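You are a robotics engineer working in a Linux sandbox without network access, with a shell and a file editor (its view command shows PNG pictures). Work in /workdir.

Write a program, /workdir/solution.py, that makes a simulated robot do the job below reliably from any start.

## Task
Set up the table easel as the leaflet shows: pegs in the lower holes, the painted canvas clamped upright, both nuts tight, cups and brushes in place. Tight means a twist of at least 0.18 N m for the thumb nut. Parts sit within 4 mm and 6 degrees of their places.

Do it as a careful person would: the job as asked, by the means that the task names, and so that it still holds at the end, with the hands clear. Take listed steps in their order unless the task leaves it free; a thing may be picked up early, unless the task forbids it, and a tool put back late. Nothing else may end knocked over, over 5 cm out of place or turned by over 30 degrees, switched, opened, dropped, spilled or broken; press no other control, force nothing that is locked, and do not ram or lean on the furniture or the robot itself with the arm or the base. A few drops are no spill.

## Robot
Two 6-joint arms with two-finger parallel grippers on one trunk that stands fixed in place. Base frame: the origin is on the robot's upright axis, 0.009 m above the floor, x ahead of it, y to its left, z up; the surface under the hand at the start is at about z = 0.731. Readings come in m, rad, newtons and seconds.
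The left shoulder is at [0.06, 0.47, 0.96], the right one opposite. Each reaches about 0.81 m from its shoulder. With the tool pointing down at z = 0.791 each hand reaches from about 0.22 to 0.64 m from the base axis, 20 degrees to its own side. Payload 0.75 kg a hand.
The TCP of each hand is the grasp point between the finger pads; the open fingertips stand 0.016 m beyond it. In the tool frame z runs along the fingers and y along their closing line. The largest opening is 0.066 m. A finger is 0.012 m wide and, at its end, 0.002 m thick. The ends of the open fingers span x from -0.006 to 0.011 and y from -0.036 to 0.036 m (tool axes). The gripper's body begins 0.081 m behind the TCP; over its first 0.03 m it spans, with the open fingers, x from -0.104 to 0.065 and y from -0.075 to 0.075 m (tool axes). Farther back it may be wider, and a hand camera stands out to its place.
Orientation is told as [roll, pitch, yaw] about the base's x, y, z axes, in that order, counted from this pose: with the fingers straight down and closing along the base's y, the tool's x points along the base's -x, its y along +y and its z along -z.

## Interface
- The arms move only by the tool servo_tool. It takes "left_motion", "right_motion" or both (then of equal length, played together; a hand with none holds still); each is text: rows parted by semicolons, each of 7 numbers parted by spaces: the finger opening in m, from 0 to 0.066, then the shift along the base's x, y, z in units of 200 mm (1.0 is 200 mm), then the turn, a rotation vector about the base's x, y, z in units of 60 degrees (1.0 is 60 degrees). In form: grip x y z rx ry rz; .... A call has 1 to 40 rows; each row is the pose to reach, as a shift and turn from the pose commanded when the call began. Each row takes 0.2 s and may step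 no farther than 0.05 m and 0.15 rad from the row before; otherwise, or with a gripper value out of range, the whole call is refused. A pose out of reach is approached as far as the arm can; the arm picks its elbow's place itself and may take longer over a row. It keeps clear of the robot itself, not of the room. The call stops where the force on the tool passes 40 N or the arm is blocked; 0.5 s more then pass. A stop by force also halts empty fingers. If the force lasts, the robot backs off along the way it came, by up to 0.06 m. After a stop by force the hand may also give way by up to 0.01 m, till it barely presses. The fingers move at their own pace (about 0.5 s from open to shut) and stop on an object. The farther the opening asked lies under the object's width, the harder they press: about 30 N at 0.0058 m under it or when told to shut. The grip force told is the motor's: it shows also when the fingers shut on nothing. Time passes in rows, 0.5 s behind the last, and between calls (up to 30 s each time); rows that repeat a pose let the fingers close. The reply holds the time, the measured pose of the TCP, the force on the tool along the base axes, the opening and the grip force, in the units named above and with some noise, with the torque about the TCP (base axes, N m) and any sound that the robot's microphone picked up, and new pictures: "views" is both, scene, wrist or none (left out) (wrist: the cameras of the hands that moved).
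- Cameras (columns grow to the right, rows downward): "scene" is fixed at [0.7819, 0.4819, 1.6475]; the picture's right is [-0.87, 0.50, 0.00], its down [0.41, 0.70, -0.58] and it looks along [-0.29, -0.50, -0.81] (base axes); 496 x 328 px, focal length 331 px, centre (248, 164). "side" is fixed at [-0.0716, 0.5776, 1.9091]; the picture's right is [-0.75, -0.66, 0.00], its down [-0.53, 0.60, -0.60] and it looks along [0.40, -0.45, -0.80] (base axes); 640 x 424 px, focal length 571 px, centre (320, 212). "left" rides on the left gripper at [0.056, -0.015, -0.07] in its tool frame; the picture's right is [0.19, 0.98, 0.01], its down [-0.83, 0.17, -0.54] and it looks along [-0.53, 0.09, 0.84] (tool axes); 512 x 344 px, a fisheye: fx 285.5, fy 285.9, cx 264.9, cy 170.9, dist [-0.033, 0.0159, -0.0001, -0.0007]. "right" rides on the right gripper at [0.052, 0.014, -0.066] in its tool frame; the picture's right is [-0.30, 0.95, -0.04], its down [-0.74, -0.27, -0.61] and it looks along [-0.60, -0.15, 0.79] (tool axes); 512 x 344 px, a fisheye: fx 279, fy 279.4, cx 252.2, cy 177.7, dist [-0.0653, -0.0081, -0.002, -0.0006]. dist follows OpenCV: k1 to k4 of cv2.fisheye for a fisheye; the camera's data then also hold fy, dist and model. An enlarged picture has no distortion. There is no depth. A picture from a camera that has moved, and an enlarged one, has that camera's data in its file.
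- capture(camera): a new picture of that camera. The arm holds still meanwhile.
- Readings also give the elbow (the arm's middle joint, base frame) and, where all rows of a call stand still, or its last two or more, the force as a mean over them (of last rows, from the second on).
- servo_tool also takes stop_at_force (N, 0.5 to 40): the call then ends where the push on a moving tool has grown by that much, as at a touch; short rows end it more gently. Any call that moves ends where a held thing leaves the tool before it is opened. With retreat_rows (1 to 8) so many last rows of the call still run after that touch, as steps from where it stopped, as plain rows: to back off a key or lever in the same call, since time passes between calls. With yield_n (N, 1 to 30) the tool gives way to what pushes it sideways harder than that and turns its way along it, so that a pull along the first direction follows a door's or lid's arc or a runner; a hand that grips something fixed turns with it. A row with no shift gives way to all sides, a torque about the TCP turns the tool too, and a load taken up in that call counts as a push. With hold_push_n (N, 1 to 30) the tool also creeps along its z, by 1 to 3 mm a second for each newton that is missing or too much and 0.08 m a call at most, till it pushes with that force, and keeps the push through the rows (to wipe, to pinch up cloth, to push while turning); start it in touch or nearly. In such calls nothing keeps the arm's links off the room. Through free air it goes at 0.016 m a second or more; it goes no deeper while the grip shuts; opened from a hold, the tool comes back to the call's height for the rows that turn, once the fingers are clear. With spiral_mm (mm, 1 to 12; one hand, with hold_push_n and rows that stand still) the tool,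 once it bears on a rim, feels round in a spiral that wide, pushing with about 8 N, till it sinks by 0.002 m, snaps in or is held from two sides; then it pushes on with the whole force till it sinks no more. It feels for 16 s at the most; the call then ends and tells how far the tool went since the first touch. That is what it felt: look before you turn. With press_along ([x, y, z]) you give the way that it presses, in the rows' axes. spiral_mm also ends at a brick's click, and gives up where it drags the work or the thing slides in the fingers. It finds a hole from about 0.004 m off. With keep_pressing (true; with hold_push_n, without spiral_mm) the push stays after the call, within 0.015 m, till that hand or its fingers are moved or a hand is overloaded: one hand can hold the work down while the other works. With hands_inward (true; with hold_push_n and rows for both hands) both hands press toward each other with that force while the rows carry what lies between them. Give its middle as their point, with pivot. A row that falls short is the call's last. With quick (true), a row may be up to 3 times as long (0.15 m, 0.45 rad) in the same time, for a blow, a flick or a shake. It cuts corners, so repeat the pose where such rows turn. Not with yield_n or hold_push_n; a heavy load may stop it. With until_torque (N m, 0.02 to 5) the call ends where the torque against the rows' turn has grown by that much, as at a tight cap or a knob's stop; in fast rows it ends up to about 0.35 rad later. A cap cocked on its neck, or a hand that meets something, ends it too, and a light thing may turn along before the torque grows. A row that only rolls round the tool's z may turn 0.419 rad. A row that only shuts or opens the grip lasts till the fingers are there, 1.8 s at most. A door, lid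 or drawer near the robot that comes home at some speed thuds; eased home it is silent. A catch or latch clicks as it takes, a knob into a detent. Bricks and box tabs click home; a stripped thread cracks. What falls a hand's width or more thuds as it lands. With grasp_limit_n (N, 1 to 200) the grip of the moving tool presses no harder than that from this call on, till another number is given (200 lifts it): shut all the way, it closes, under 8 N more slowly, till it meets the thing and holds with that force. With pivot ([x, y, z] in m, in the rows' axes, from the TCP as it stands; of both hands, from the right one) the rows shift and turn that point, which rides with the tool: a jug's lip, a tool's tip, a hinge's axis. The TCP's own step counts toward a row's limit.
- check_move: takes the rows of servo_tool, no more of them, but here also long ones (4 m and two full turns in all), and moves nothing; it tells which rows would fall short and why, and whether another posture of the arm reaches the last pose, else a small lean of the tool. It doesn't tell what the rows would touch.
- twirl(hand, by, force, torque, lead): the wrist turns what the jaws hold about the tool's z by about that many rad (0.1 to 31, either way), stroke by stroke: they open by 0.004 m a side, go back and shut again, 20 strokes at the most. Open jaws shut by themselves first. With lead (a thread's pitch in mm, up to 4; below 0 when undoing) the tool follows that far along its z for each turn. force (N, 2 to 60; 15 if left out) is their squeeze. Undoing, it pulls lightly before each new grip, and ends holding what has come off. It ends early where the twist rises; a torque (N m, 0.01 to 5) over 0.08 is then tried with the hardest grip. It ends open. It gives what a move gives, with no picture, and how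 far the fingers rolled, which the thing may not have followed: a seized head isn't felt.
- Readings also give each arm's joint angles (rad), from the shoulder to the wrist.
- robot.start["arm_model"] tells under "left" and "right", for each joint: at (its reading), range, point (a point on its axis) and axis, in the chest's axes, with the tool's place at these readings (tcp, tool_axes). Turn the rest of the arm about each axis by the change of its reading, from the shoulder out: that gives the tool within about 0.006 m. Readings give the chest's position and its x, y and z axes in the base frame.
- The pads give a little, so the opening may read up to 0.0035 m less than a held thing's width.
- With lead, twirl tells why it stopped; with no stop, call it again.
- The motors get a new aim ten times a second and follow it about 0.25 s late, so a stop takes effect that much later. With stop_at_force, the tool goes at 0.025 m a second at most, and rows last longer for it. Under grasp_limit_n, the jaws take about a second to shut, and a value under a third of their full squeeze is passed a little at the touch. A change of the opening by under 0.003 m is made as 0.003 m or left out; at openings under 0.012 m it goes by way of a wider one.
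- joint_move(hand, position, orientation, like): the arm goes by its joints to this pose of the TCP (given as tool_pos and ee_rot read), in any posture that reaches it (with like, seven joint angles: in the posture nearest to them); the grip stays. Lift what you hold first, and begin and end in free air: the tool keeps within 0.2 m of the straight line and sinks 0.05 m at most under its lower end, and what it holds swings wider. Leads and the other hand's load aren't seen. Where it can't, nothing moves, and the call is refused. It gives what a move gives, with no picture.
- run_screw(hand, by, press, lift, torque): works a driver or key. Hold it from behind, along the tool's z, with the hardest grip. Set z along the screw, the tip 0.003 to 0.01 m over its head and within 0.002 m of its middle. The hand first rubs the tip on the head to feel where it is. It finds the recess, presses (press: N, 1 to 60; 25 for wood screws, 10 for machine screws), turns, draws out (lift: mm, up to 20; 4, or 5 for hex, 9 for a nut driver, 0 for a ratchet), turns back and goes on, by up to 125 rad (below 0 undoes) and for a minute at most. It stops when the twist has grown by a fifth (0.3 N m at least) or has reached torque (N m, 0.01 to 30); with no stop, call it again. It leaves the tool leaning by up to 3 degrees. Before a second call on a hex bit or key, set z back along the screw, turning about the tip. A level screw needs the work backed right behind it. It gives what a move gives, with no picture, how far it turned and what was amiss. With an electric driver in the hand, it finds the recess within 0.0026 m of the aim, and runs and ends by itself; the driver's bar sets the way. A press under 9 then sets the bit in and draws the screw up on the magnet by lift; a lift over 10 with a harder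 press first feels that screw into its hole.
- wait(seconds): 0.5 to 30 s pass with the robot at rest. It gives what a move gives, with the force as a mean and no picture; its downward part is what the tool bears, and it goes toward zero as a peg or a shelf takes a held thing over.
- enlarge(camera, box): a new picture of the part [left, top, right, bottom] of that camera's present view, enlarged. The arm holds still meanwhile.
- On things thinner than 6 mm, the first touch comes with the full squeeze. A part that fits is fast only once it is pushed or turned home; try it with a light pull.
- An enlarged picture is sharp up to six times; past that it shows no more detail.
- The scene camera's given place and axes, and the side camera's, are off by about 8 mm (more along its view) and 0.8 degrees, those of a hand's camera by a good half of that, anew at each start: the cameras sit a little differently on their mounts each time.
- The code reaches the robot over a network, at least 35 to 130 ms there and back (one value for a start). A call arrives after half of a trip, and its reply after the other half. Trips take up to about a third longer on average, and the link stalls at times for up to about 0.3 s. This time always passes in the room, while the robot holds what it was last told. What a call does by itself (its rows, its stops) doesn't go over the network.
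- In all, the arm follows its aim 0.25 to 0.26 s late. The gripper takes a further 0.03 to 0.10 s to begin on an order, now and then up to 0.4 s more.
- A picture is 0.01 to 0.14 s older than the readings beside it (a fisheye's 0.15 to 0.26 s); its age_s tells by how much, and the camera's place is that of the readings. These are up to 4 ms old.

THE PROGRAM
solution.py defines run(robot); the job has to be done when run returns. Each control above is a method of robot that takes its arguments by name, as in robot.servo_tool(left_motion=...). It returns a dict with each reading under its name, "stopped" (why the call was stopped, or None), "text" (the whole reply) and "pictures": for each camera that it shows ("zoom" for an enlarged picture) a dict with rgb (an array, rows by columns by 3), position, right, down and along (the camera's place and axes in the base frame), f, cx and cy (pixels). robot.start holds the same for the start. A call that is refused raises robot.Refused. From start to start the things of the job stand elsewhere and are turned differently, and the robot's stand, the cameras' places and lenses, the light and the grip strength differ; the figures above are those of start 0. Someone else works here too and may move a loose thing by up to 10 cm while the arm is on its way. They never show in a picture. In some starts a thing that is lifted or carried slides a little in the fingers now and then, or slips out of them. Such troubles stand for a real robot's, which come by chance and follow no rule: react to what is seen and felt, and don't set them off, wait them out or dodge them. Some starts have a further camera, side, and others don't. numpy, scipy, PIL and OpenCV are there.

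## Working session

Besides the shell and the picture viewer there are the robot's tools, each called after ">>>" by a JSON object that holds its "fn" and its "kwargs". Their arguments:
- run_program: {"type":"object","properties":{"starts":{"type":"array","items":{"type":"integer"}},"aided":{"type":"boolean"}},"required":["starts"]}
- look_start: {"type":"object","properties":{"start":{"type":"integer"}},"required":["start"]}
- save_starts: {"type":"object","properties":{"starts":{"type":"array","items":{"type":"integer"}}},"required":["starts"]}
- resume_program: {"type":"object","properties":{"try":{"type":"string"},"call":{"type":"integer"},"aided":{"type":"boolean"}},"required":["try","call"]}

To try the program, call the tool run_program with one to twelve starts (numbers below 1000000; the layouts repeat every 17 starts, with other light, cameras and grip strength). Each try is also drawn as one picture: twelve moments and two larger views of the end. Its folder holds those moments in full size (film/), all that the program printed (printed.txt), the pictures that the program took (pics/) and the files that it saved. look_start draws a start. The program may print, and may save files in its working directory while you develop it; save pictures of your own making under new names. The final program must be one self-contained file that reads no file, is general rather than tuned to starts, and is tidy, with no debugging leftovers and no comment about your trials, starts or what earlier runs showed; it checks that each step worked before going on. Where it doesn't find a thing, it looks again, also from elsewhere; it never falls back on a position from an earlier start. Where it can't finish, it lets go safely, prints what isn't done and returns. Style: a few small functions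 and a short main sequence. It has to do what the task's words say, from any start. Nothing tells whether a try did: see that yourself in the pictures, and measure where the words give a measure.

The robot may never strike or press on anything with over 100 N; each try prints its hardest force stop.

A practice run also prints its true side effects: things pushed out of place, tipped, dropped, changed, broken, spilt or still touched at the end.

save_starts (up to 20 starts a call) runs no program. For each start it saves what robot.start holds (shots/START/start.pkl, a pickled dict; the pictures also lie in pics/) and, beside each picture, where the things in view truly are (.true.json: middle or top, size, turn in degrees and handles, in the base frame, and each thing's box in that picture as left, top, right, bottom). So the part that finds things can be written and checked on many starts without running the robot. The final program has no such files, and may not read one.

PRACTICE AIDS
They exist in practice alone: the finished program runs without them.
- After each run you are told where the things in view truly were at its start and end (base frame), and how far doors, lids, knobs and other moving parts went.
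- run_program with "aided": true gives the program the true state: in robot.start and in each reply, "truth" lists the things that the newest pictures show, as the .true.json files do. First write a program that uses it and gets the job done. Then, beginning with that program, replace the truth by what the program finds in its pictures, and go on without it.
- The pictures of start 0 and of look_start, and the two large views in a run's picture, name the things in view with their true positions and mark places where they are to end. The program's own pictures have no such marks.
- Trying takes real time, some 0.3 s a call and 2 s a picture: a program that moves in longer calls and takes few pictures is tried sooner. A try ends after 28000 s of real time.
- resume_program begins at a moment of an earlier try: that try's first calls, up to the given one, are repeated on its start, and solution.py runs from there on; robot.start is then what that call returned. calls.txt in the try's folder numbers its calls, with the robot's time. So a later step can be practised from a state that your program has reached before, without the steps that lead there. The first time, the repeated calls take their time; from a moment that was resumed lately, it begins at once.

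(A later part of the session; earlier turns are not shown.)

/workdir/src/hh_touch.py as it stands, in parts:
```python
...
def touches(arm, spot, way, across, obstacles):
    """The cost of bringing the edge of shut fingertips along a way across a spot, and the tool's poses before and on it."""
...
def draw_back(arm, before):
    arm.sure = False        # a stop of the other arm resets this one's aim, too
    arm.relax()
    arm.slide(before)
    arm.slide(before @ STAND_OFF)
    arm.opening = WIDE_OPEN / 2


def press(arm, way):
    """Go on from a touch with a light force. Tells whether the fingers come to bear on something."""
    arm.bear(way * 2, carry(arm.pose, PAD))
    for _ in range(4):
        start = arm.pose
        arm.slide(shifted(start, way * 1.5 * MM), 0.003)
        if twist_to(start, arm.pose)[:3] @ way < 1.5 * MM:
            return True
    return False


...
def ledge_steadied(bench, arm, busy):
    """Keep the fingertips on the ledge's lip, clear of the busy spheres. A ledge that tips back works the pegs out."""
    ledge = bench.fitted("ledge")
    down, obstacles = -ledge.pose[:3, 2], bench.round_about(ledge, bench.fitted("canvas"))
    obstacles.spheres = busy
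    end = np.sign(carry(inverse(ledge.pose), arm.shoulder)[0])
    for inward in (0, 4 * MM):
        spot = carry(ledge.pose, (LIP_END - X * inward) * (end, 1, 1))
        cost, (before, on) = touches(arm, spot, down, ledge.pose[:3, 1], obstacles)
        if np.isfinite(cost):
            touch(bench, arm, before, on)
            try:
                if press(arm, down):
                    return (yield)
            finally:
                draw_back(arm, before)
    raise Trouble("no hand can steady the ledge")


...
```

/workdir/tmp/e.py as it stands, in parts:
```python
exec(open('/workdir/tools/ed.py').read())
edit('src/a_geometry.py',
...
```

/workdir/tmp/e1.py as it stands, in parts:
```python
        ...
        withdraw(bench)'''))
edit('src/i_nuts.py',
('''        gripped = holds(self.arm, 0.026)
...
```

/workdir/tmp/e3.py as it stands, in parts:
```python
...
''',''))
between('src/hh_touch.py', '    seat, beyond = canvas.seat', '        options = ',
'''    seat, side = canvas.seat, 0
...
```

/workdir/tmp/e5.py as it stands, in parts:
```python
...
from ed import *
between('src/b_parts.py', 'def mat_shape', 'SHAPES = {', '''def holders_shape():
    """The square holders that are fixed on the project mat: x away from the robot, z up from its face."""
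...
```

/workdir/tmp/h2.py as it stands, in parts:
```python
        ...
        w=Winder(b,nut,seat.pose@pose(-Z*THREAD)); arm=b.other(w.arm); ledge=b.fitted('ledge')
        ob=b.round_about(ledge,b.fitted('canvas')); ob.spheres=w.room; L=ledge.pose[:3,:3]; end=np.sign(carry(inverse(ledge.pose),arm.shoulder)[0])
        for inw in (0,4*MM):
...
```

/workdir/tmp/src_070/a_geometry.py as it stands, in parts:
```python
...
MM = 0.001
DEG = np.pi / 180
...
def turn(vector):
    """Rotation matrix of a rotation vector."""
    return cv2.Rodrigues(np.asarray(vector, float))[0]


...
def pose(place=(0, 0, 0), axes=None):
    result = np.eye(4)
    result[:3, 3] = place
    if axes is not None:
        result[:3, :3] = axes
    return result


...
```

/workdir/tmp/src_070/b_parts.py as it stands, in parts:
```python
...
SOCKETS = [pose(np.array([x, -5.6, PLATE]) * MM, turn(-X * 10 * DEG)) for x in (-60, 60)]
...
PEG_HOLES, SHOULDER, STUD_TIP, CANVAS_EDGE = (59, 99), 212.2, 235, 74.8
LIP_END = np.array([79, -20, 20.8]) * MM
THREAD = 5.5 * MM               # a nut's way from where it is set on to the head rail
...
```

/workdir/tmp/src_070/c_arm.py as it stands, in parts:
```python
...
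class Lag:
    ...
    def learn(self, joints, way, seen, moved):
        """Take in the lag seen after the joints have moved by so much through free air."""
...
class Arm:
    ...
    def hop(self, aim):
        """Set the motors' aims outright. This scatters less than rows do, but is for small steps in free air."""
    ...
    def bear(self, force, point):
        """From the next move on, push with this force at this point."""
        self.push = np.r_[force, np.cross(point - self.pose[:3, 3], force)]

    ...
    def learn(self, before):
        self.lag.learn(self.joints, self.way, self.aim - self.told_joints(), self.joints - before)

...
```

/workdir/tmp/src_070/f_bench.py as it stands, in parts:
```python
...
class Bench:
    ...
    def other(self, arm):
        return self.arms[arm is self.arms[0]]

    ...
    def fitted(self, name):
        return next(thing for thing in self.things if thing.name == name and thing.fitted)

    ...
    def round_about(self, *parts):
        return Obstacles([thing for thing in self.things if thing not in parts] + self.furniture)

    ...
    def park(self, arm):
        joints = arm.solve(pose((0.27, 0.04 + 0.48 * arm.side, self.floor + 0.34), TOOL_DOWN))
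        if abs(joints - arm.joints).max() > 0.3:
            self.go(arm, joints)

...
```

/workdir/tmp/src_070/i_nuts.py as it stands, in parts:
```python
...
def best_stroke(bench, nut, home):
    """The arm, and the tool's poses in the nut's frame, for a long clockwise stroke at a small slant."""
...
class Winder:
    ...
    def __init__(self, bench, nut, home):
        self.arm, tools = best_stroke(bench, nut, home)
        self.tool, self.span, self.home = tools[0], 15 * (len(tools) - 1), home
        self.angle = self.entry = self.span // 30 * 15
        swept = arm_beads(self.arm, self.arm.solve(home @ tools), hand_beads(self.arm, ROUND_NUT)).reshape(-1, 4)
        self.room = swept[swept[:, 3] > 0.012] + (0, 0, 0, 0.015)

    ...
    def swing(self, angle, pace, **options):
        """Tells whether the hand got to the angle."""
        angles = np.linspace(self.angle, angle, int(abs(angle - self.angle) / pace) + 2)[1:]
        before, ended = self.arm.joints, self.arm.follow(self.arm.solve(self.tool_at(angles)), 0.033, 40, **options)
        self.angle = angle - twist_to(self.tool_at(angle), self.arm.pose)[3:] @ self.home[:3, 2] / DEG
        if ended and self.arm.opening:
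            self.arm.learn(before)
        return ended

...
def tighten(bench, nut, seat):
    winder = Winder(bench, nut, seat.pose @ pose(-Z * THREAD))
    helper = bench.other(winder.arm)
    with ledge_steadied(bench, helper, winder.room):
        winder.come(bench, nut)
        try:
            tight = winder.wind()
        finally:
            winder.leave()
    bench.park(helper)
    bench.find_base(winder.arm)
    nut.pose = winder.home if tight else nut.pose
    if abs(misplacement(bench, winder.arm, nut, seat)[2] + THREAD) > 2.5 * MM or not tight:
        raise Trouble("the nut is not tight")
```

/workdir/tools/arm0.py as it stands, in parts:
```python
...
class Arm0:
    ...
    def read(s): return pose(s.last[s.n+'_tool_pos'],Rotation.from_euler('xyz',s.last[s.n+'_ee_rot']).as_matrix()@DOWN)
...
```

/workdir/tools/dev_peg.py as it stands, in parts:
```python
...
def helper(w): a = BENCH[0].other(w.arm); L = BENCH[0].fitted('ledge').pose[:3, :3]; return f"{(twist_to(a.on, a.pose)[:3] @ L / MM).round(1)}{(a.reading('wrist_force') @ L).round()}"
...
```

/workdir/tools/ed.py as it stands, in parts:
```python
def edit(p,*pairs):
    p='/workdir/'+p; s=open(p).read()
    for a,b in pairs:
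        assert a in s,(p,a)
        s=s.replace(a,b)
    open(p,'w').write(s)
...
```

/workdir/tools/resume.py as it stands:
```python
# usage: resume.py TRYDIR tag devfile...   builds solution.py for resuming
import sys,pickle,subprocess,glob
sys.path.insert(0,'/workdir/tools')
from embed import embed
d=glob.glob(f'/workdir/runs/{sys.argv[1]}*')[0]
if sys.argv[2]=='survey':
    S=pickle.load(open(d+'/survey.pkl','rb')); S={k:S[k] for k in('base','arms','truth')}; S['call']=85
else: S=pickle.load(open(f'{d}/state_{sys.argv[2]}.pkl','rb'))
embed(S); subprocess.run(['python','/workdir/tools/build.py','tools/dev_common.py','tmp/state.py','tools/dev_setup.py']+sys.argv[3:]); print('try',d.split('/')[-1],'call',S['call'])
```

View /workdir/tmp/m.png

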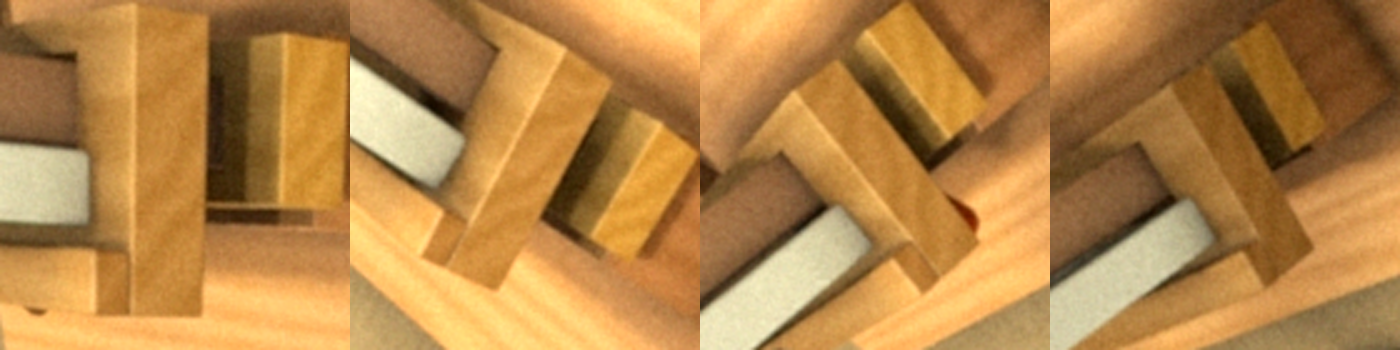

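```bash
cd /workdir && grep -c ASTRAY runs/070_*/log.txt | tr '\n' ' '; python - <<'E'
exec(open('/workdir/tools/ed.py').read())
edit('src/b_parts.py',("LIP_END = np.array([79, -20, 20.8]) * MM","LIP_END = np.array([79, -21, 21.4]) * MM"))
edit('src/hh_touch.py',("""    arm.sure = False        # a stop of the other arm resets this one's aim, too
""",""),
("arm.bear(way * 2,","arm.bear(way * 3,"),
("@ way < 1.5 * MM:","@ way < 1.2 * MM:"),
('''    """Keep the fingertips on the ledge's lip, clear of the busy spheres. A ledge that tips back works the pegs out."""
    ledge = bench.fitted("ledge")
    down, obstacles = -ledge.pose[:3, 2], bench.round_about(ledge, bench.fitted("canvas"))
    obstacles.spheres = busy
''','''    """Keep the fingertips on the ledge's front edge, clear of the busy spheres. If it tips back, it works the pegs out."""
    ledge = bench.fitted("ledge")
    obstacles = bench.round_about(ledge, bench.fitted("canvas"))
    obstacles.spheres = busy
    _, across, up = (ledge.pose[:3, :3] @ turn(X * 12 * DEG)).T
'''),
("touches(arm, spot, down, ledge.pose[:3, 1], obstacles)","touches(arm, spot, -up, across, obstacles)"),
("if press(arm, down):","if press(arm, -ledge.pose[:3, 2]):"))
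edit('src/i_nuts.py',("""        self.arm, tools = best_stroke(bench, nut, home)
""","""        self.arm, tools = best_stroke(bench, nut, home)
        self.helper = bench.other(self.arm)
"""),
("""        if ended and self.arm.opening:
            self.arm.learn(before)
""","""        if not ended:       # a stop resets the aims of both arms
            self.helper.hop(self.helper.aim)
        elif self.arm.opening:
            self.arm.learn(before)
"""),
("""    helper = bench.other(winder.arm)
    with ledge_steadied(bench, helper, winder.room):""","""    with ledge_steadied(bench, winder.helper, winder.room):"""),
("bench.park(helper)","bench.park(winder.helper)"))
edit('tmp/h2.py',("L=ledge.pose[:3,:3]","L=ledge.pose[:3,:3]@turn(X*12*DEG)"))
E
python - <<'E'
exec(open('/workdir/tools/lib.py').read())
print((SOCKETS[0][:3,:3]@turn(X*12*DEG)).T, SOCKETS[0][:3,2])
E
python tmp/h2.py; tools/go.sh 070_start133 n9 "9,10" tools/dev_peg.py
```

```text
runs/070_start120/log.txt:0 runs/070_start121/log.txt:0 runs/070_start122/log.txt:0 runs/070_start125/log.txt:0 runs/070_start130/log.txt:1 runs/070_start131/log.txt:1 runs/070_start133/log.txt:2 runs/070_start134/log.txt:2 [[ 1.    0.    0.  ]
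 [ 0.    1.    0.03]
 [ 0.   -0.03  1.  ]] [0.   0.17 0.98]
102 r 0.42 48 lee0.54 | r 0.45 51 lee0.53 | l 0.48 48 lee0.37 | l 0.50 51 lee0.38 | cv 0.36 9 cv 0.40 9
103 l 0.61 60 lee0.32 | l 0.64 60 lee0.31 | l 0.50 48 lee0.34 | l 0.53 51 lee0.33 | cv 0.58 18 cv 0.32 6
107 r 0.47 51 lee0.42 | r 0.48 54 lee0.47 | l 0.46 51 lee0.43 | l 0.48 51 lee0.43 | cv 0.33 9 cv 0.31 6
108 l 0.55 48 lee0.26 | l 0.59 51 lee0.25 | r 0.43 48 lee0.46 | r 0.46 51 lee0.48 | cv 0.31 9 cv 0.40 15
110 l 0.67 42 lee0.23 | l 0.82 45 lee0.16 | l 0.65 42 lee0.26 | l 0.76 45 lee0.19 | cv 0.37 9 cv 0.38 12
114 l 0.62 60 lee0.33 | l 0.62 60 lee0.33 | l 0.62 60 lee0.34 | l 0.62 60 lee0.33 | cv 0.36 12 cv 0.39 6
116 l 0.45 48 lee0.41 | l 0.49 51 lee0.39 | l 0.45 48 lee0.41 | l 0.49 51 lee0.39 | cv 0.32 9 cv 0.34 9
118 r 0.40 48 lee0.63 | r 0.42 51 lee0.65 | l 0.52 51 lee0.32 | l 0.53 54 lee0.34 | cv 0.33 6 cv 0.33 6
104 r 0.46 48 lee0.43 | r 0.47 51 lee0.44 | r 0.49 54 lee0.47 | r 0.50 57 lee0.49 | cv 0.32 6 cv 0.36 9
105 r 0.45 51 lee0.48 | r 0.46 51 lee0.48 | l 0.43 48 lee0.51 | l 0.45 51 lee0.52 | cv 0.35 6 cv 0.32 6
106 r 0.42 48 lee0.56 | r 0.44 51 lee0.56 | r 0.42 51 lee0.56 | r 0.46 54 lee0.55 | cv 0.30 6 cv 0.38 6
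109 r 0.53 54 lee0.37 | r 0.53 54 lee0.36 | l 0.44 51 lee0.49 | l 0.46 51 lee0.49 | cv 0.32 6 cv 0.32 6
111 r 0.41 48 lee0.58 | r 0.44 51 lee0.56 | l 0.56 60 lee0.45 | l 0.56 60 lee0.44 | cv 0.32 -0 cv 0.39 9
112 r 0.43 48 lee0.52 | r 0.44 51 lee0.54 | l 0.46 51 lee0.43 | l 0.48 51 lee0.43 | cv 0.33 9 cv 0.34 9
113 r 0.39 48 lee0.71 | r 0.41 51 lee0.73 | l 0.66 60 lee0.30 | l 0.67 60 lee0.30 | cv 0.35 15 cv 0.34 9
117 r 0.40 48 lee0.63 | r 0.43 51 lee0.61 | l 0.59 60 lee0.37 | l 0.60 60 lee0.36 | cv 0.32 6 cv 0.37 6
2588 lines
try 070_start133 call 770
```

```bash
cd /workdir && ls && cat tools/go.sh && cat tools/full.sh && wc -l src/*.py && tail -30 solution.py
```

```text
pics
runs
shots
solution.py
src
start0
tmp
tools
#!/bin/bash
# go.sh TRY tag "steps"
echo "KS = [$3]" > /workdir/tmp/ks.py
python /workdir/tools/resume.py $1 $2 tools/dev_trace.py tmp/ks.py $4
#!/bin/bash
cd /workdir; python tools/build.py tools/dev_common.py tools/dev_setup.py tools/dev_trace.py $@
   258 src/a_geometry.py
   108 src/b_parts.py
   250 src/c_arm.py
   242 src/d_vision.py
   166 src/e_plan.py
   231 src/ee_grips.py
   307 src/f_bench.py
   187 src/g_search.py
   353 src/h_skills.py
   105 src/hh_touch.py
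   118 src/i_nuts.py
    68 src/j_main.py
  2393 total

KS = [9,10]

def pegs(tag):
    b = BENCH[0]; R = b.arms[0].robot; T = {}
    if 'truth' not in R.start: return
    for cam in ('scene', 'side', 'left', 'right'):
        try:
            for t in R.capture(camera=cam).get('truth', []): T[t['name'], tuple(np.round(t['centre'], 2))] = t
        except R.Refused: pass
        if sum(k[0] == 'rest peg' for k in T) == 2: break
    T = list(T.values()); base = next((t for t in T if t['name'] == 'easel base'), None)
    if not base: return
    F = inverse(shifted(true_pose(base), Z * FEET * MM) @ SOCKETS[0] @ mm(60, 0, SOCKET_FLOOR))
    names = ('rest peg', 'picture ledge', 'painted canvas', 'top clamp') if tag != 'end' else sorted({t['name'] for t in T})
    log('PEGS', tag, *[f"{kind_of(t['name'])[:3]} {(carry(F, t['centre']) / MM).round().astype(int).tolist()}/{t.get('tilt')}".replace(', ', ',') for n in names for t in sorted(T, key=lambda t: carry(F, t['centre'])[0]) if t['name'] == n], now())
@wrap(None, 'put_in')
def _(f, b, part, seat):
    f(b, part, seat)
    if part.name in ('ledge', 'canvas', 'clamp', 'head rail', 'nut', 'blue brush'): pegs('after ' + part.name)
@wrap(None, 'withdraw')
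def _(f, b): f(b); pegs('end')
@wrap(Winder, 'resists')
def _(f, w, *a):
    r = f(w, *a)
    if w.count % 3 == 1: pegs(f's{w.count} {helper(w)}')
    return r
def helper(w): a = BENCH[0].other(w.arm); L = BENCH[0].fitted('ledge').pose[:3, :3]; return f"{(twist_to(a.on, a.pose)[:3] @ L / MM).round(1)}{(a.reading('wrist_force') @ L).round()}"
@wrap(Winder, 'twist')
def _(f, w): r = f(w); pegs(f'tw {helper(w)}'); return r
```

>>> {"fn": "resume_program", "kwargs": {"try": "070_start133", "call": 770, "aided": true}}

```text
start 133: the program ran to its end; ended at 2071 s after 396 calls; force stops 0; side effects: none; picture: runs/072_start133/film.png
truly, at the start (base frame, m): easel base middle [0.423, -0.11, 0.786], turned 97.0 degrees; easel upright middle [0.552, 0.02, 0.873], turned 90.0 degrees; rest peg middle [0.271, -0.335, 0.772], turned -55.0 degrees; easel upright middle [0.552, -0.12, 0.873], turned 90.0 degrees; rest peg middle [0.282, -0.422, 0.772], turned 64.0 degrees; cross rail middle [0.327, 0.224, 0.762], turned 86.0 degrees; picture ledge middle [0.402, 0.194, 0.766], turned 91.0 degrees; top clamp middle [0.475, 0.216, 0.765], turned 98.0 degrees; head rail middle [0.581, 0.284, 0.761], turned -148.0 degrees; painted canvas middle [0.562, -0.355, 0.805], turned 90.0 degrees; dipper cup middle [0.296, -0.238, 0.774], turned 70.0 degrees; dipper cup middle [0.35, -0.536, 0.768], turned 12.0 degrees; blue stencil brush middle [0.442, -0.434, 0.816], turned -14.0 degrees; green stencil brush middle [0.484, -0.35, 0.811], turned 41.0 degrees; yellow stencil brush middle [0.462, -0.29, 0.806], turned 90.0 degrees; thumb nut middle [0.284, -0.154, 0.763], turned 24.0 degrees
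truly, at the end (base frame, m): easel base middle [0.423, -0.111, 0.786], turned 96.0 degrees; easel upright middle [0.4, -0.053, 0.896], turned 96.0 degrees; easel upright middle [0.414, -0.172, 0.896], turned 97.0 degrees; cross rail middle [0.42, -0.112, 0.821], turned 96.0 degrees; picture ledge middle [0.424, -0.111, 0.855], turned 96.0 degrees; top clamp middle [0.402, -0.114, 0.96], turned 96.0 degrees; head rail middle [0.389, -0.115, 0.995], turned 96.0 degrees; painted canvas middle [0.42, -0.109, 0.909], turned 96.0 degrees; dipper cup middle [0.296, -0.238, 0.774], turned 70.0 degrees; dipper cup middle [0.35, -0.536, 0.768], turned 12.0 degrees; blue stencil brush middle [0.442, -0.434, 0.816], turned -14.0 degrees; green stencil brush middle [0.484, -0.35, 0.811], turned 41.0 degrees; yellow stencil brush middle [0.462, -0.29, 0.806], turned 89.0 degrees; thumb nut middle [0.394, -0.174, 1.008], turned 115.0 degrees; thumb nut middle [0.381, -0.056, 1.008], turned 68.0 degrees
fitted 11 [1162 t2071 cpu26] MB 340
```

```bash
cd /workdir && grep -h "PEGS\|press\|touch\|TROUBLE\|CALL\|ASTRAY" runs/072_start133/log.txt | cut -c1-220; cat src/hh_touch.py src/i_nuts.py src/j_main.py
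```

```text
  touch left [-0.    0.74  0.67] [-0.5 -0.2  0.6] [ 0.9 -0.2  1.4] [780 t1356 cpu3]
  press True 2 [-0.2  0.1 -1.4] [ 0.8 -1.4  4.3]
PEGS s1 [ 0.2  0.5 -1.8][-0. -1.  6.] led [1,-10,76]/4 can [1,-15,129]/11 cla [-1,-7,184]/12 [796 t1376 cpu3]
PEGS s4 [ 0.1  0.4 -1.8][-0. -1.  5.] led [1,-11,76]/4 can [1,-16,129]/11 cla [0,-7,184]/11 [812 t1419 cpu3]
PEGS s7 [ 0.1  0.4 -1.8][ 0. -1.  5.] led [1,-11,76]/4 can [1,-16,129]/12 cla [0,-7,184]/12 [828 t1464 cpu4]
PEGS s10 [ 0.1  0.4 -1.9][ 1. -1.  6.] led [1,-11,76]/4 can [1,-16,129]/12 cla [0,-8,183]/12 [844 t1509 cpu4]
PEGS s13 [ 0.2  0.2 -1.8][ 0. -0.  7.] led [1,-11,76]/4 can [1,-17,129]/12 cla [0,-8,183]/12 [860 t1553 cpu4]
PEGS tw [-0.1 -1.  -2.2][ 0. -1.  8.] led [0,-11,76]/4 can [0,-17,130]/12 cla [-1,-8,183]/12 [896 t1600 cpu4]
PEGS tw [ 0.2 -1.5 -2.2][ 1. -1.  8.] led [0,-11,76]/4 can [1,-17,130]/12 cla [0,-8,183]/12 [922 t1628 cpu5]
  touch left [0.   0.74 0.67] [-0.7 -0.5  0.1] [1.4 0.2 1.3] [998 t1758 cpu21]
  press True 2 [-1.1 -0.8 -1.8] [-1.5  1.7  7.3]
PEGS s1 [-1.2  0.6 -2. ][ 0. -1.  9.] led [0,-11,76]/4 can [1,-17,129]/12 cla [-1,-8,183]/12 [1014 t1779 cpu21]
PEGS s4 [-1.3  0.9 -1.8][ 1. -1.  8.] led [-1,-11,76]/4 can [1,-17,129]/12 cla [-1,-8,183]/12 [1030 t1825 cpu22]
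PEGS s7 [-1.1  0.4 -1.8][1. 0. 7.] led [-1,-11,76]/4 can [1,-17,129]/12 cla [-1,-8,183]/12 [1046 t1875 cpu22]
PEGS s10 [-1.   0.1 -1.8][ 1. -1.  7.] led [-1,-10,76]/4 can [1,-16,129]/12 cla [-1,-7,184]/12 [1062 t1922 cpu22]
PEGS s13 [-0.9  0.1 -1.5][ 2. -0.  6.] led [-1,-10,76]/4 can [1,-16,129]/12 cla [-1,-8,183]/12 [1078 t1966 cpu22]
PEGS tw [-1.2 -0.3 -2. ][-1. -2.  8.] led [0,-10,76]/4 can [2,-16,130]/13 cla [0,-7,184]/13 [1116 t2012 cpu23]
PEGS tw [-1.2 -0.1 -1.6][-0. -3.  7.] led [0,-10,76]/4 can [2,-16,130]/13 cla [0,-7,184]/13 [1142 t2041 cpu23]
PEGS after nut led [0,-9,76]/6 can [2,-15,129]/13 cla [-1,-5,183]/13 [1161 t2066 cpu26]
PEGS end blu [-323,13,40]/0 cro [-1,1,43]/10 cup [-415,122,10]/0 cup [-113,143,20]/0 bas [0,4,8]/0 upr [-60,0,119]/10 upr [60,1,119]/10 gre [-244,-36,26]/0 hea [0,1,219]/10 can [2,-15,129]/13 led [0,-9,76]/6 nut [-60,0,2


# ---------------------------------------------------------------- pressing with the fingertips

def touches(arm, spot, way, across, obstacles):
    """The cost of bringing the edge of shut fingertips along a way across a spot, and the tool's poses before and on it."""
    slants = np.repeat(np.arange(-60, 61, 3) * DEG, 2)
    axes = facing(way + np.outer(np.tan(slants), np.cross(way, across)), np.resize([across, -across], (len(slants), 3)))
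    tools = np.array([pose(spot - turned @ FINGERTIP.mean(0), turned) for turned in axes])
    series = np.stack([pose(-way * 0.018) @ tools @ STAND_OFF, pose(-way * 0.018) @ tools, tools], 1)
    costs = strain(arm, series, obstacles, 0) + 0.3 * slants ** 2
    return costs.min(), series[costs.argmin(), 1:]


def touch(bench, arm, before, on):
    """Shut the fingers and bring them to a part."""
    way = unit(on[:3, 3] - before[:3, 3])
    bench.park(bench.other(arm))
    arm.grip(0)
    bench.go(arm, arm.solve(before))
    arm.settle(shifted(before, way * 4 * MM), way, PAD, 0.8 * MM, tries=4)
    arm.slide(on, 0.003)


def draw_back(arm, before):
    arm.relax()
    arm.slide(before)
    arm.slide(before @ STAND_OFF)
    arm.opening = WIDE_OPEN / 2


def press(arm, way):
    """Go on from a touch with a light force. Tells whether the fingers come to bear on something."""
    arm.bear(way * 3, carry(arm.pose, PAD))
    for _ in range(4):
        start = arm.pose
        arm.slide(shifted(start, way * 1.5 * MM), 0.003)
        if twist_to(start, arm.pose)[:3] @ way < 1.2 * MM:
            return True
    return False


@contextlib.contextmanager
def ledge_steadied(bench, arm, busy):
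    """Keep the fingertips on the ledge's front edge, clear of the busy spheres. If it tips back, it works the pegs out."""
    ledge = bench.fitted("ledge")
    obstacles = bench.round_about(ledge, bench.fitted("canvas"))
    obstacles.spheres = busy
    _, across, up = (ledge.pose[:3, :3] @ turn(X * 12 * DEG)).T
    end = np.sign(carry(inverse(ledge.pose), arm.shoulder)[0])
    for inward in (0, 4 * MM):
        spot = carry(ledge.pose, (LIP_END - X * inward) * (end, 1, 1))
        cost, (before, on) = touches(arm, spot, -up, across, obstacles)
        if np.isfinite(cost):
            touch(bench, arm, before, on)
            try:
                if press(arm, -ledge.pose[:3, 2]):
                    return (yield)
            finally:
                draw_back(arm, before)
    raise Trouble("no hand can steady the ledge")


def edge_shift(bench, view, part):
    """How far along its x a part's plumb edges lie from where they are expected in a view."""
    covers = [(thing.shape, thing.pose) for thing in bench.things if thing is not part]
    point, tangent = seen_edges(view, part.shape, part.pose, covers)[:2]
    point, shifts = point[abs(tangent[:, 2]) > 0.9], np.arange(-20, 20, 0.5) * MM
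    if len(point) < 10:
        return np.nan
    tones = sample(view.blurred(2.5), view.pixels(carry(part.pose, point + shifts[:, None, None] * X)))
    return shifts[norm(np.gradient(np.log(tones + 12), axis=0)).sum(1).argmax()]


def canvas_offset(bench, canvas):
    """How far the canvas lies from the middle of the ledge, as seen at both of its side edges."""
    views, canvas.local = [], canvas.seat.local
    for x in (-CANVAS_EDGE, -CANVAS_EDGE, CANVAS_EDGE, CANVAS_EDGE):
        edge = slab(Z * 0.025, Z * 0.07, canvas.pose @ mm(x, 0, 0))
        points = np.vstack([edge.corners(0.005), edge.corners(0.025)])
        views.append(bench.look(bench.arm_for(edge), points, [canvas], [canvas] + views[-1:]))
    offset = np.nanmedian([edge_shift(bench, view, canvas) for view in views])
    if np.isnan(offset):
        raise Trouble("the canvas is not to be seen")
    canvas.pose = canvas.pose @ pose(X * offset)
    return offset


def centre_canvas(bench, canvas):
    """The canvas may wander along the ledge as the nuts are turned. Push it back by its edge."""
    stops, side = {way: way * (CANVAS_EDGE + 1) * MM for way in (-1, 0, 1)}, 0      # where a push from each side is to end
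    for _ in range(7):
        offset = canvas_offset(bench, canvas)
        if abs(offset) < 2 * MM:
            return
        stops[side] -= 0.7 * offset
        side, home = np.sign(offset), canvas.seat.pose
        spot, obstacles = carry(home, (stops[side], 0, 0.05)), bench.round_about(canvas)
        options = [(*touches(arm, spot, -side * home[:3, 0], home[:3, 1], obstacles), arm) for arm in bench.arms]
        cost, (before, on), arm = min(options, key=lambda option: option[0])
        if np.isfinite(cost):
            touch(bench, arm, before, on)
            draw_back(arm, before)
            bench.find_base(arm)
    raise Trouble("the canvas does not stay in the middle")


# ---------------------------------------------------------------- turning the nuts

SEATED, TIGHT, AMPLE = 0.12, 0.21, 0.34         # twists in N m
NUT_WIDTH, ROUND_NUT = 0.026, 0.038             # the fingers' opening in a stroke and between strokes
OVER_NUT = 0.03                                 # the height that they come from


def best_stroke(bench, nut, home):
    """The arm, and the tool's poses in the nut's frame, for a long clockwise stroke at a small slant."""
    obstacles, options = bench.round_about(nut), []
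    for arm in bench.arms:
        for grip in usable_grips(arm, "nut"):
            tools = hinge(2, -np.arange(48) * 15 * DEG) @ shifted(grip.tool, grip.tool[:3, 2] * (5, 5, 0) * MM)
            turning, rising = (np.tile(strain(arm, home @ np.stack([tools, then], 1)[:24], obstacles, grip.opening), 2)
                               for then in (np.roll(tools, -1, 0), pose(Z * OVER_NUT) @ tools))
            for first, count in np.ndindex(24, 12):
                worst = turning[first:first + count].max(initial=0.6 * rising[first + count // 2])
                options.append((10 * grip.cost + worst + 12 / (count + 0.1), arm, tools[first:first + count + 1]))
    _, arm, tools = min(options, key=lambda option: option[0])
    if len(tools) < 4:
        raise Trouble("no hand can turn the nut")
    return arm, tools


class Winder:
    """A hand that turns a nut stroke by stroke, swinging round the nut's axis."""

    def __init__(self, bench, nut, home):
        self.arm, tools = best_stroke(bench, nut, home)
        self.helper = bench.other(self.arm)
        self.tool, self.span, self.home = tools[0], 15 * (len(tools) - 1), home
        self.angle = self.entry = self.span // 30 * 15
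        swept = arm_beads(self.arm, self.arm.solve(home @ tools), hand_beads(self.arm, ROUND_NUT)).reshape(-1, 4)
        self.room = swept[swept[:, 3] > 0.012] + (0, 0, 0, 0.015)

    def come(self, bench, nut):
        self.arm.opening = ROUND_NUT
        bench.go(self.arm, self.arm.solve(self.tool_at(self.entry, OVER_NUT)))
        update(bench, nut, [bench.zoom(self.arm, nut.corners(0.012))], LOOSE, tries=20, slides=[pose(-Z * THREAD)])
        self.home = self.home @ pose(np.clip(carry(inverse(self.home), nut.pose[:3, 3]), -4 * MM, 4 * MM) * (1, 1, 0))
        self.arm.slide(self.tool_at(self.entry, 4 * MM))
        self.arm.settle(self.tool_at(self.entry), -self.home[:3, 2], PAD, 0.8 * MM, tries=4)

    def tool_at(self, angle, height=0):
        return self.home @ hinge(2, -angle * DEG, Z * height) @ self.tool

    def swing(self, angle, pace, **options):
        """Tells whether the hand got to the angle."""
        angles = np.linspace(self.angle, angle, int(abs(angle - self.angle) / pace) + 2)[1:]
        before, ended = self.arm.joints, self.arm.follow(self.arm.solve(self.tool_at(angles)), 0.033, 40, **options)
        self.angle = angle - twist_to(self.tool_at(angle), self.arm.pose)[3:] @ self.home[:3, 2] / DEG
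        if not ended:       # a stop resets the aims of both arms
            self.helper.hop(self.helper.aim)
        elif self.arm.opening:
            self.arm.learn(before)
        return ended

    def check_grip(self):
        if not holds(self.arm, NUT_WIDTH):
            raise Trouble("the fingers lost the nut")

    @contextlib.contextmanager
    def gripping(self, angle):
        self.swing(angle, 7)
        self.arm.grip(0, grasp_limit_n=200)
        try:
            self.check_grip()
            yield
            self.check_grip()
        finally:
            self.arm.grip(ROUND_NUT)

    def resists(self, length, pace):
        """Turn the nut by length in steps of pace (degrees). Tells whether it resisted."""
        with self.gripping((self.span - length) / 2):
            return not self.swing((self.span + length) / 2, pace, until_torque=SEATED)

    def torque_at(self, angle):
        self.swing(angle, 2)
        return self.arm.reading("ft_torque") @ self.home[:3, 2]

    def twist(self):
        """Turn on till the twist is ample, the fingers have slipped or the easel turns along. Gives the greatest twist."""
        first, *angles = self.span / 2 + np.arange(-18, 19, 4)
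        self.swing(first, 7)
        idle, greatest = np.median([self.torque_at(angle) for angle in angles]), 0
        with self.gripping(first):
            for angle in angles:
                greatest = max(greatest, self.torque_at(angle) - idle)
                if greatest > AMPLE or norm(carry(self.arm.pose, PAD) - carry(self.tool_at(angle), PAD)) > 6 * MM:
                    break
        return greatest

    def wind(self):
        """Run the nut down and tighten it. Tells whether it has borne enough twist twice running."""
        seated = any(self.resists(self.span, 6) and self.resists(36, 2) for _ in range(3600 // self.span))
        return seated and any(self.twist() > TIGHT and self.twist() > TIGHT for _ in range(5))

    def leave(self):
        self.swing(self.entry, 7)
        self.arm.slide(self.tool_at(self.entry, OVER_NUT))


def tighten(bench, nut, seat):
    winder = Winder(bench, nut, seat.pose @ pose(-Z * THREAD))
    with ledge_steadied(bench, winder.helper, winder.room):
        winder.come(bench, nut)
        try:
            tight = winder.wind()
        finally:
            winder.leave()
    bench.park(winder.helper)
    bench.find_base(winder.arm)
    nut.pose = winder.home if tight else nut.pose
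    if abs(misplacement(bench, winder.arm, nut, seat)[2] + THREAD) > 2.5 * MM or not tight:
        raise Trouble("the nut is not tight")


# ---------------------------------------------------------------- the job

def loose_part(bench, seat):
    """A part for the seat: the one in hand, else the nearest. One that was lost or never seen is searched for."""
    if seat.name in bench.last_seen or all(thing.fitted for thing in bench.things if thing.name == seat.name):
        look_for(bench, seat)
    return min((thing for thing in bench.things if thing.name == seat.name and not thing.fitted),
               key=lambda part: part.failures - 9 * bool(part.holder) + norm(part.pose[:3, 3] - seat.pose[:3, 3]))


def put_in(bench, part, seat):
    try:
        if part.holder is bench.base and seat.bears(part):
            arm = bench.arm_for(part)
        else:
            arm, at = fetch(bench, part, seat)
            set_down(bench, arm, part, seat, at)
        confirm(bench, arm, part, seat)
        if part.name == "nut":
            tighten(bench, part, seat)
        part.fitted = True
    except bench.mishaps:
        part.failures += 1
        raise


def install(bench, seat, tries=14):
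    """Get a part into its seat and see that it is there."""
    for _ in range(tries - 1):
        try:
            return put_in(bench, loose_part(bench, seat), seat)
        except bench.mishaps:
            recover(bench)
    return put_in(bench, loose_part(bench, seat), seat)


def go_over(bench):
    """See that the parts that only rest on the pegs are still in their places."""
    centre_canvas(bench, bench.fitted("canvas"))
    for part in map(bench.fitted, ("ledge", "clamp")):
        confirm(bench, bench.arm_for(part), part, part.seat)


def withdraw(bench):
    """Lay down what the hands still hold, and take them out of the way."""
    for arm in bench.arms:
        with contextlib.suppress(*bench.mishaps):
            for part in bench.loads(arm):
                lay_down(bench, arm, part)
            bench.park(arm)


def run(robot):
    bench = Bench(robot)
    steps = leaflet_steps(bench.base)
    try:
        bench.survey()
        take_stock(bench, [seat.name for seat in steps])
        while steps:
            install(bench, steps[0])
            steps.pop(0)
        go_over(bench)
    except bench.mishaps as trouble:
        print(f"Stopped: {trouble}.", *(f"Not done: {seat.name}." for seat in steps))
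    finally:
        withdraw(bench)
```

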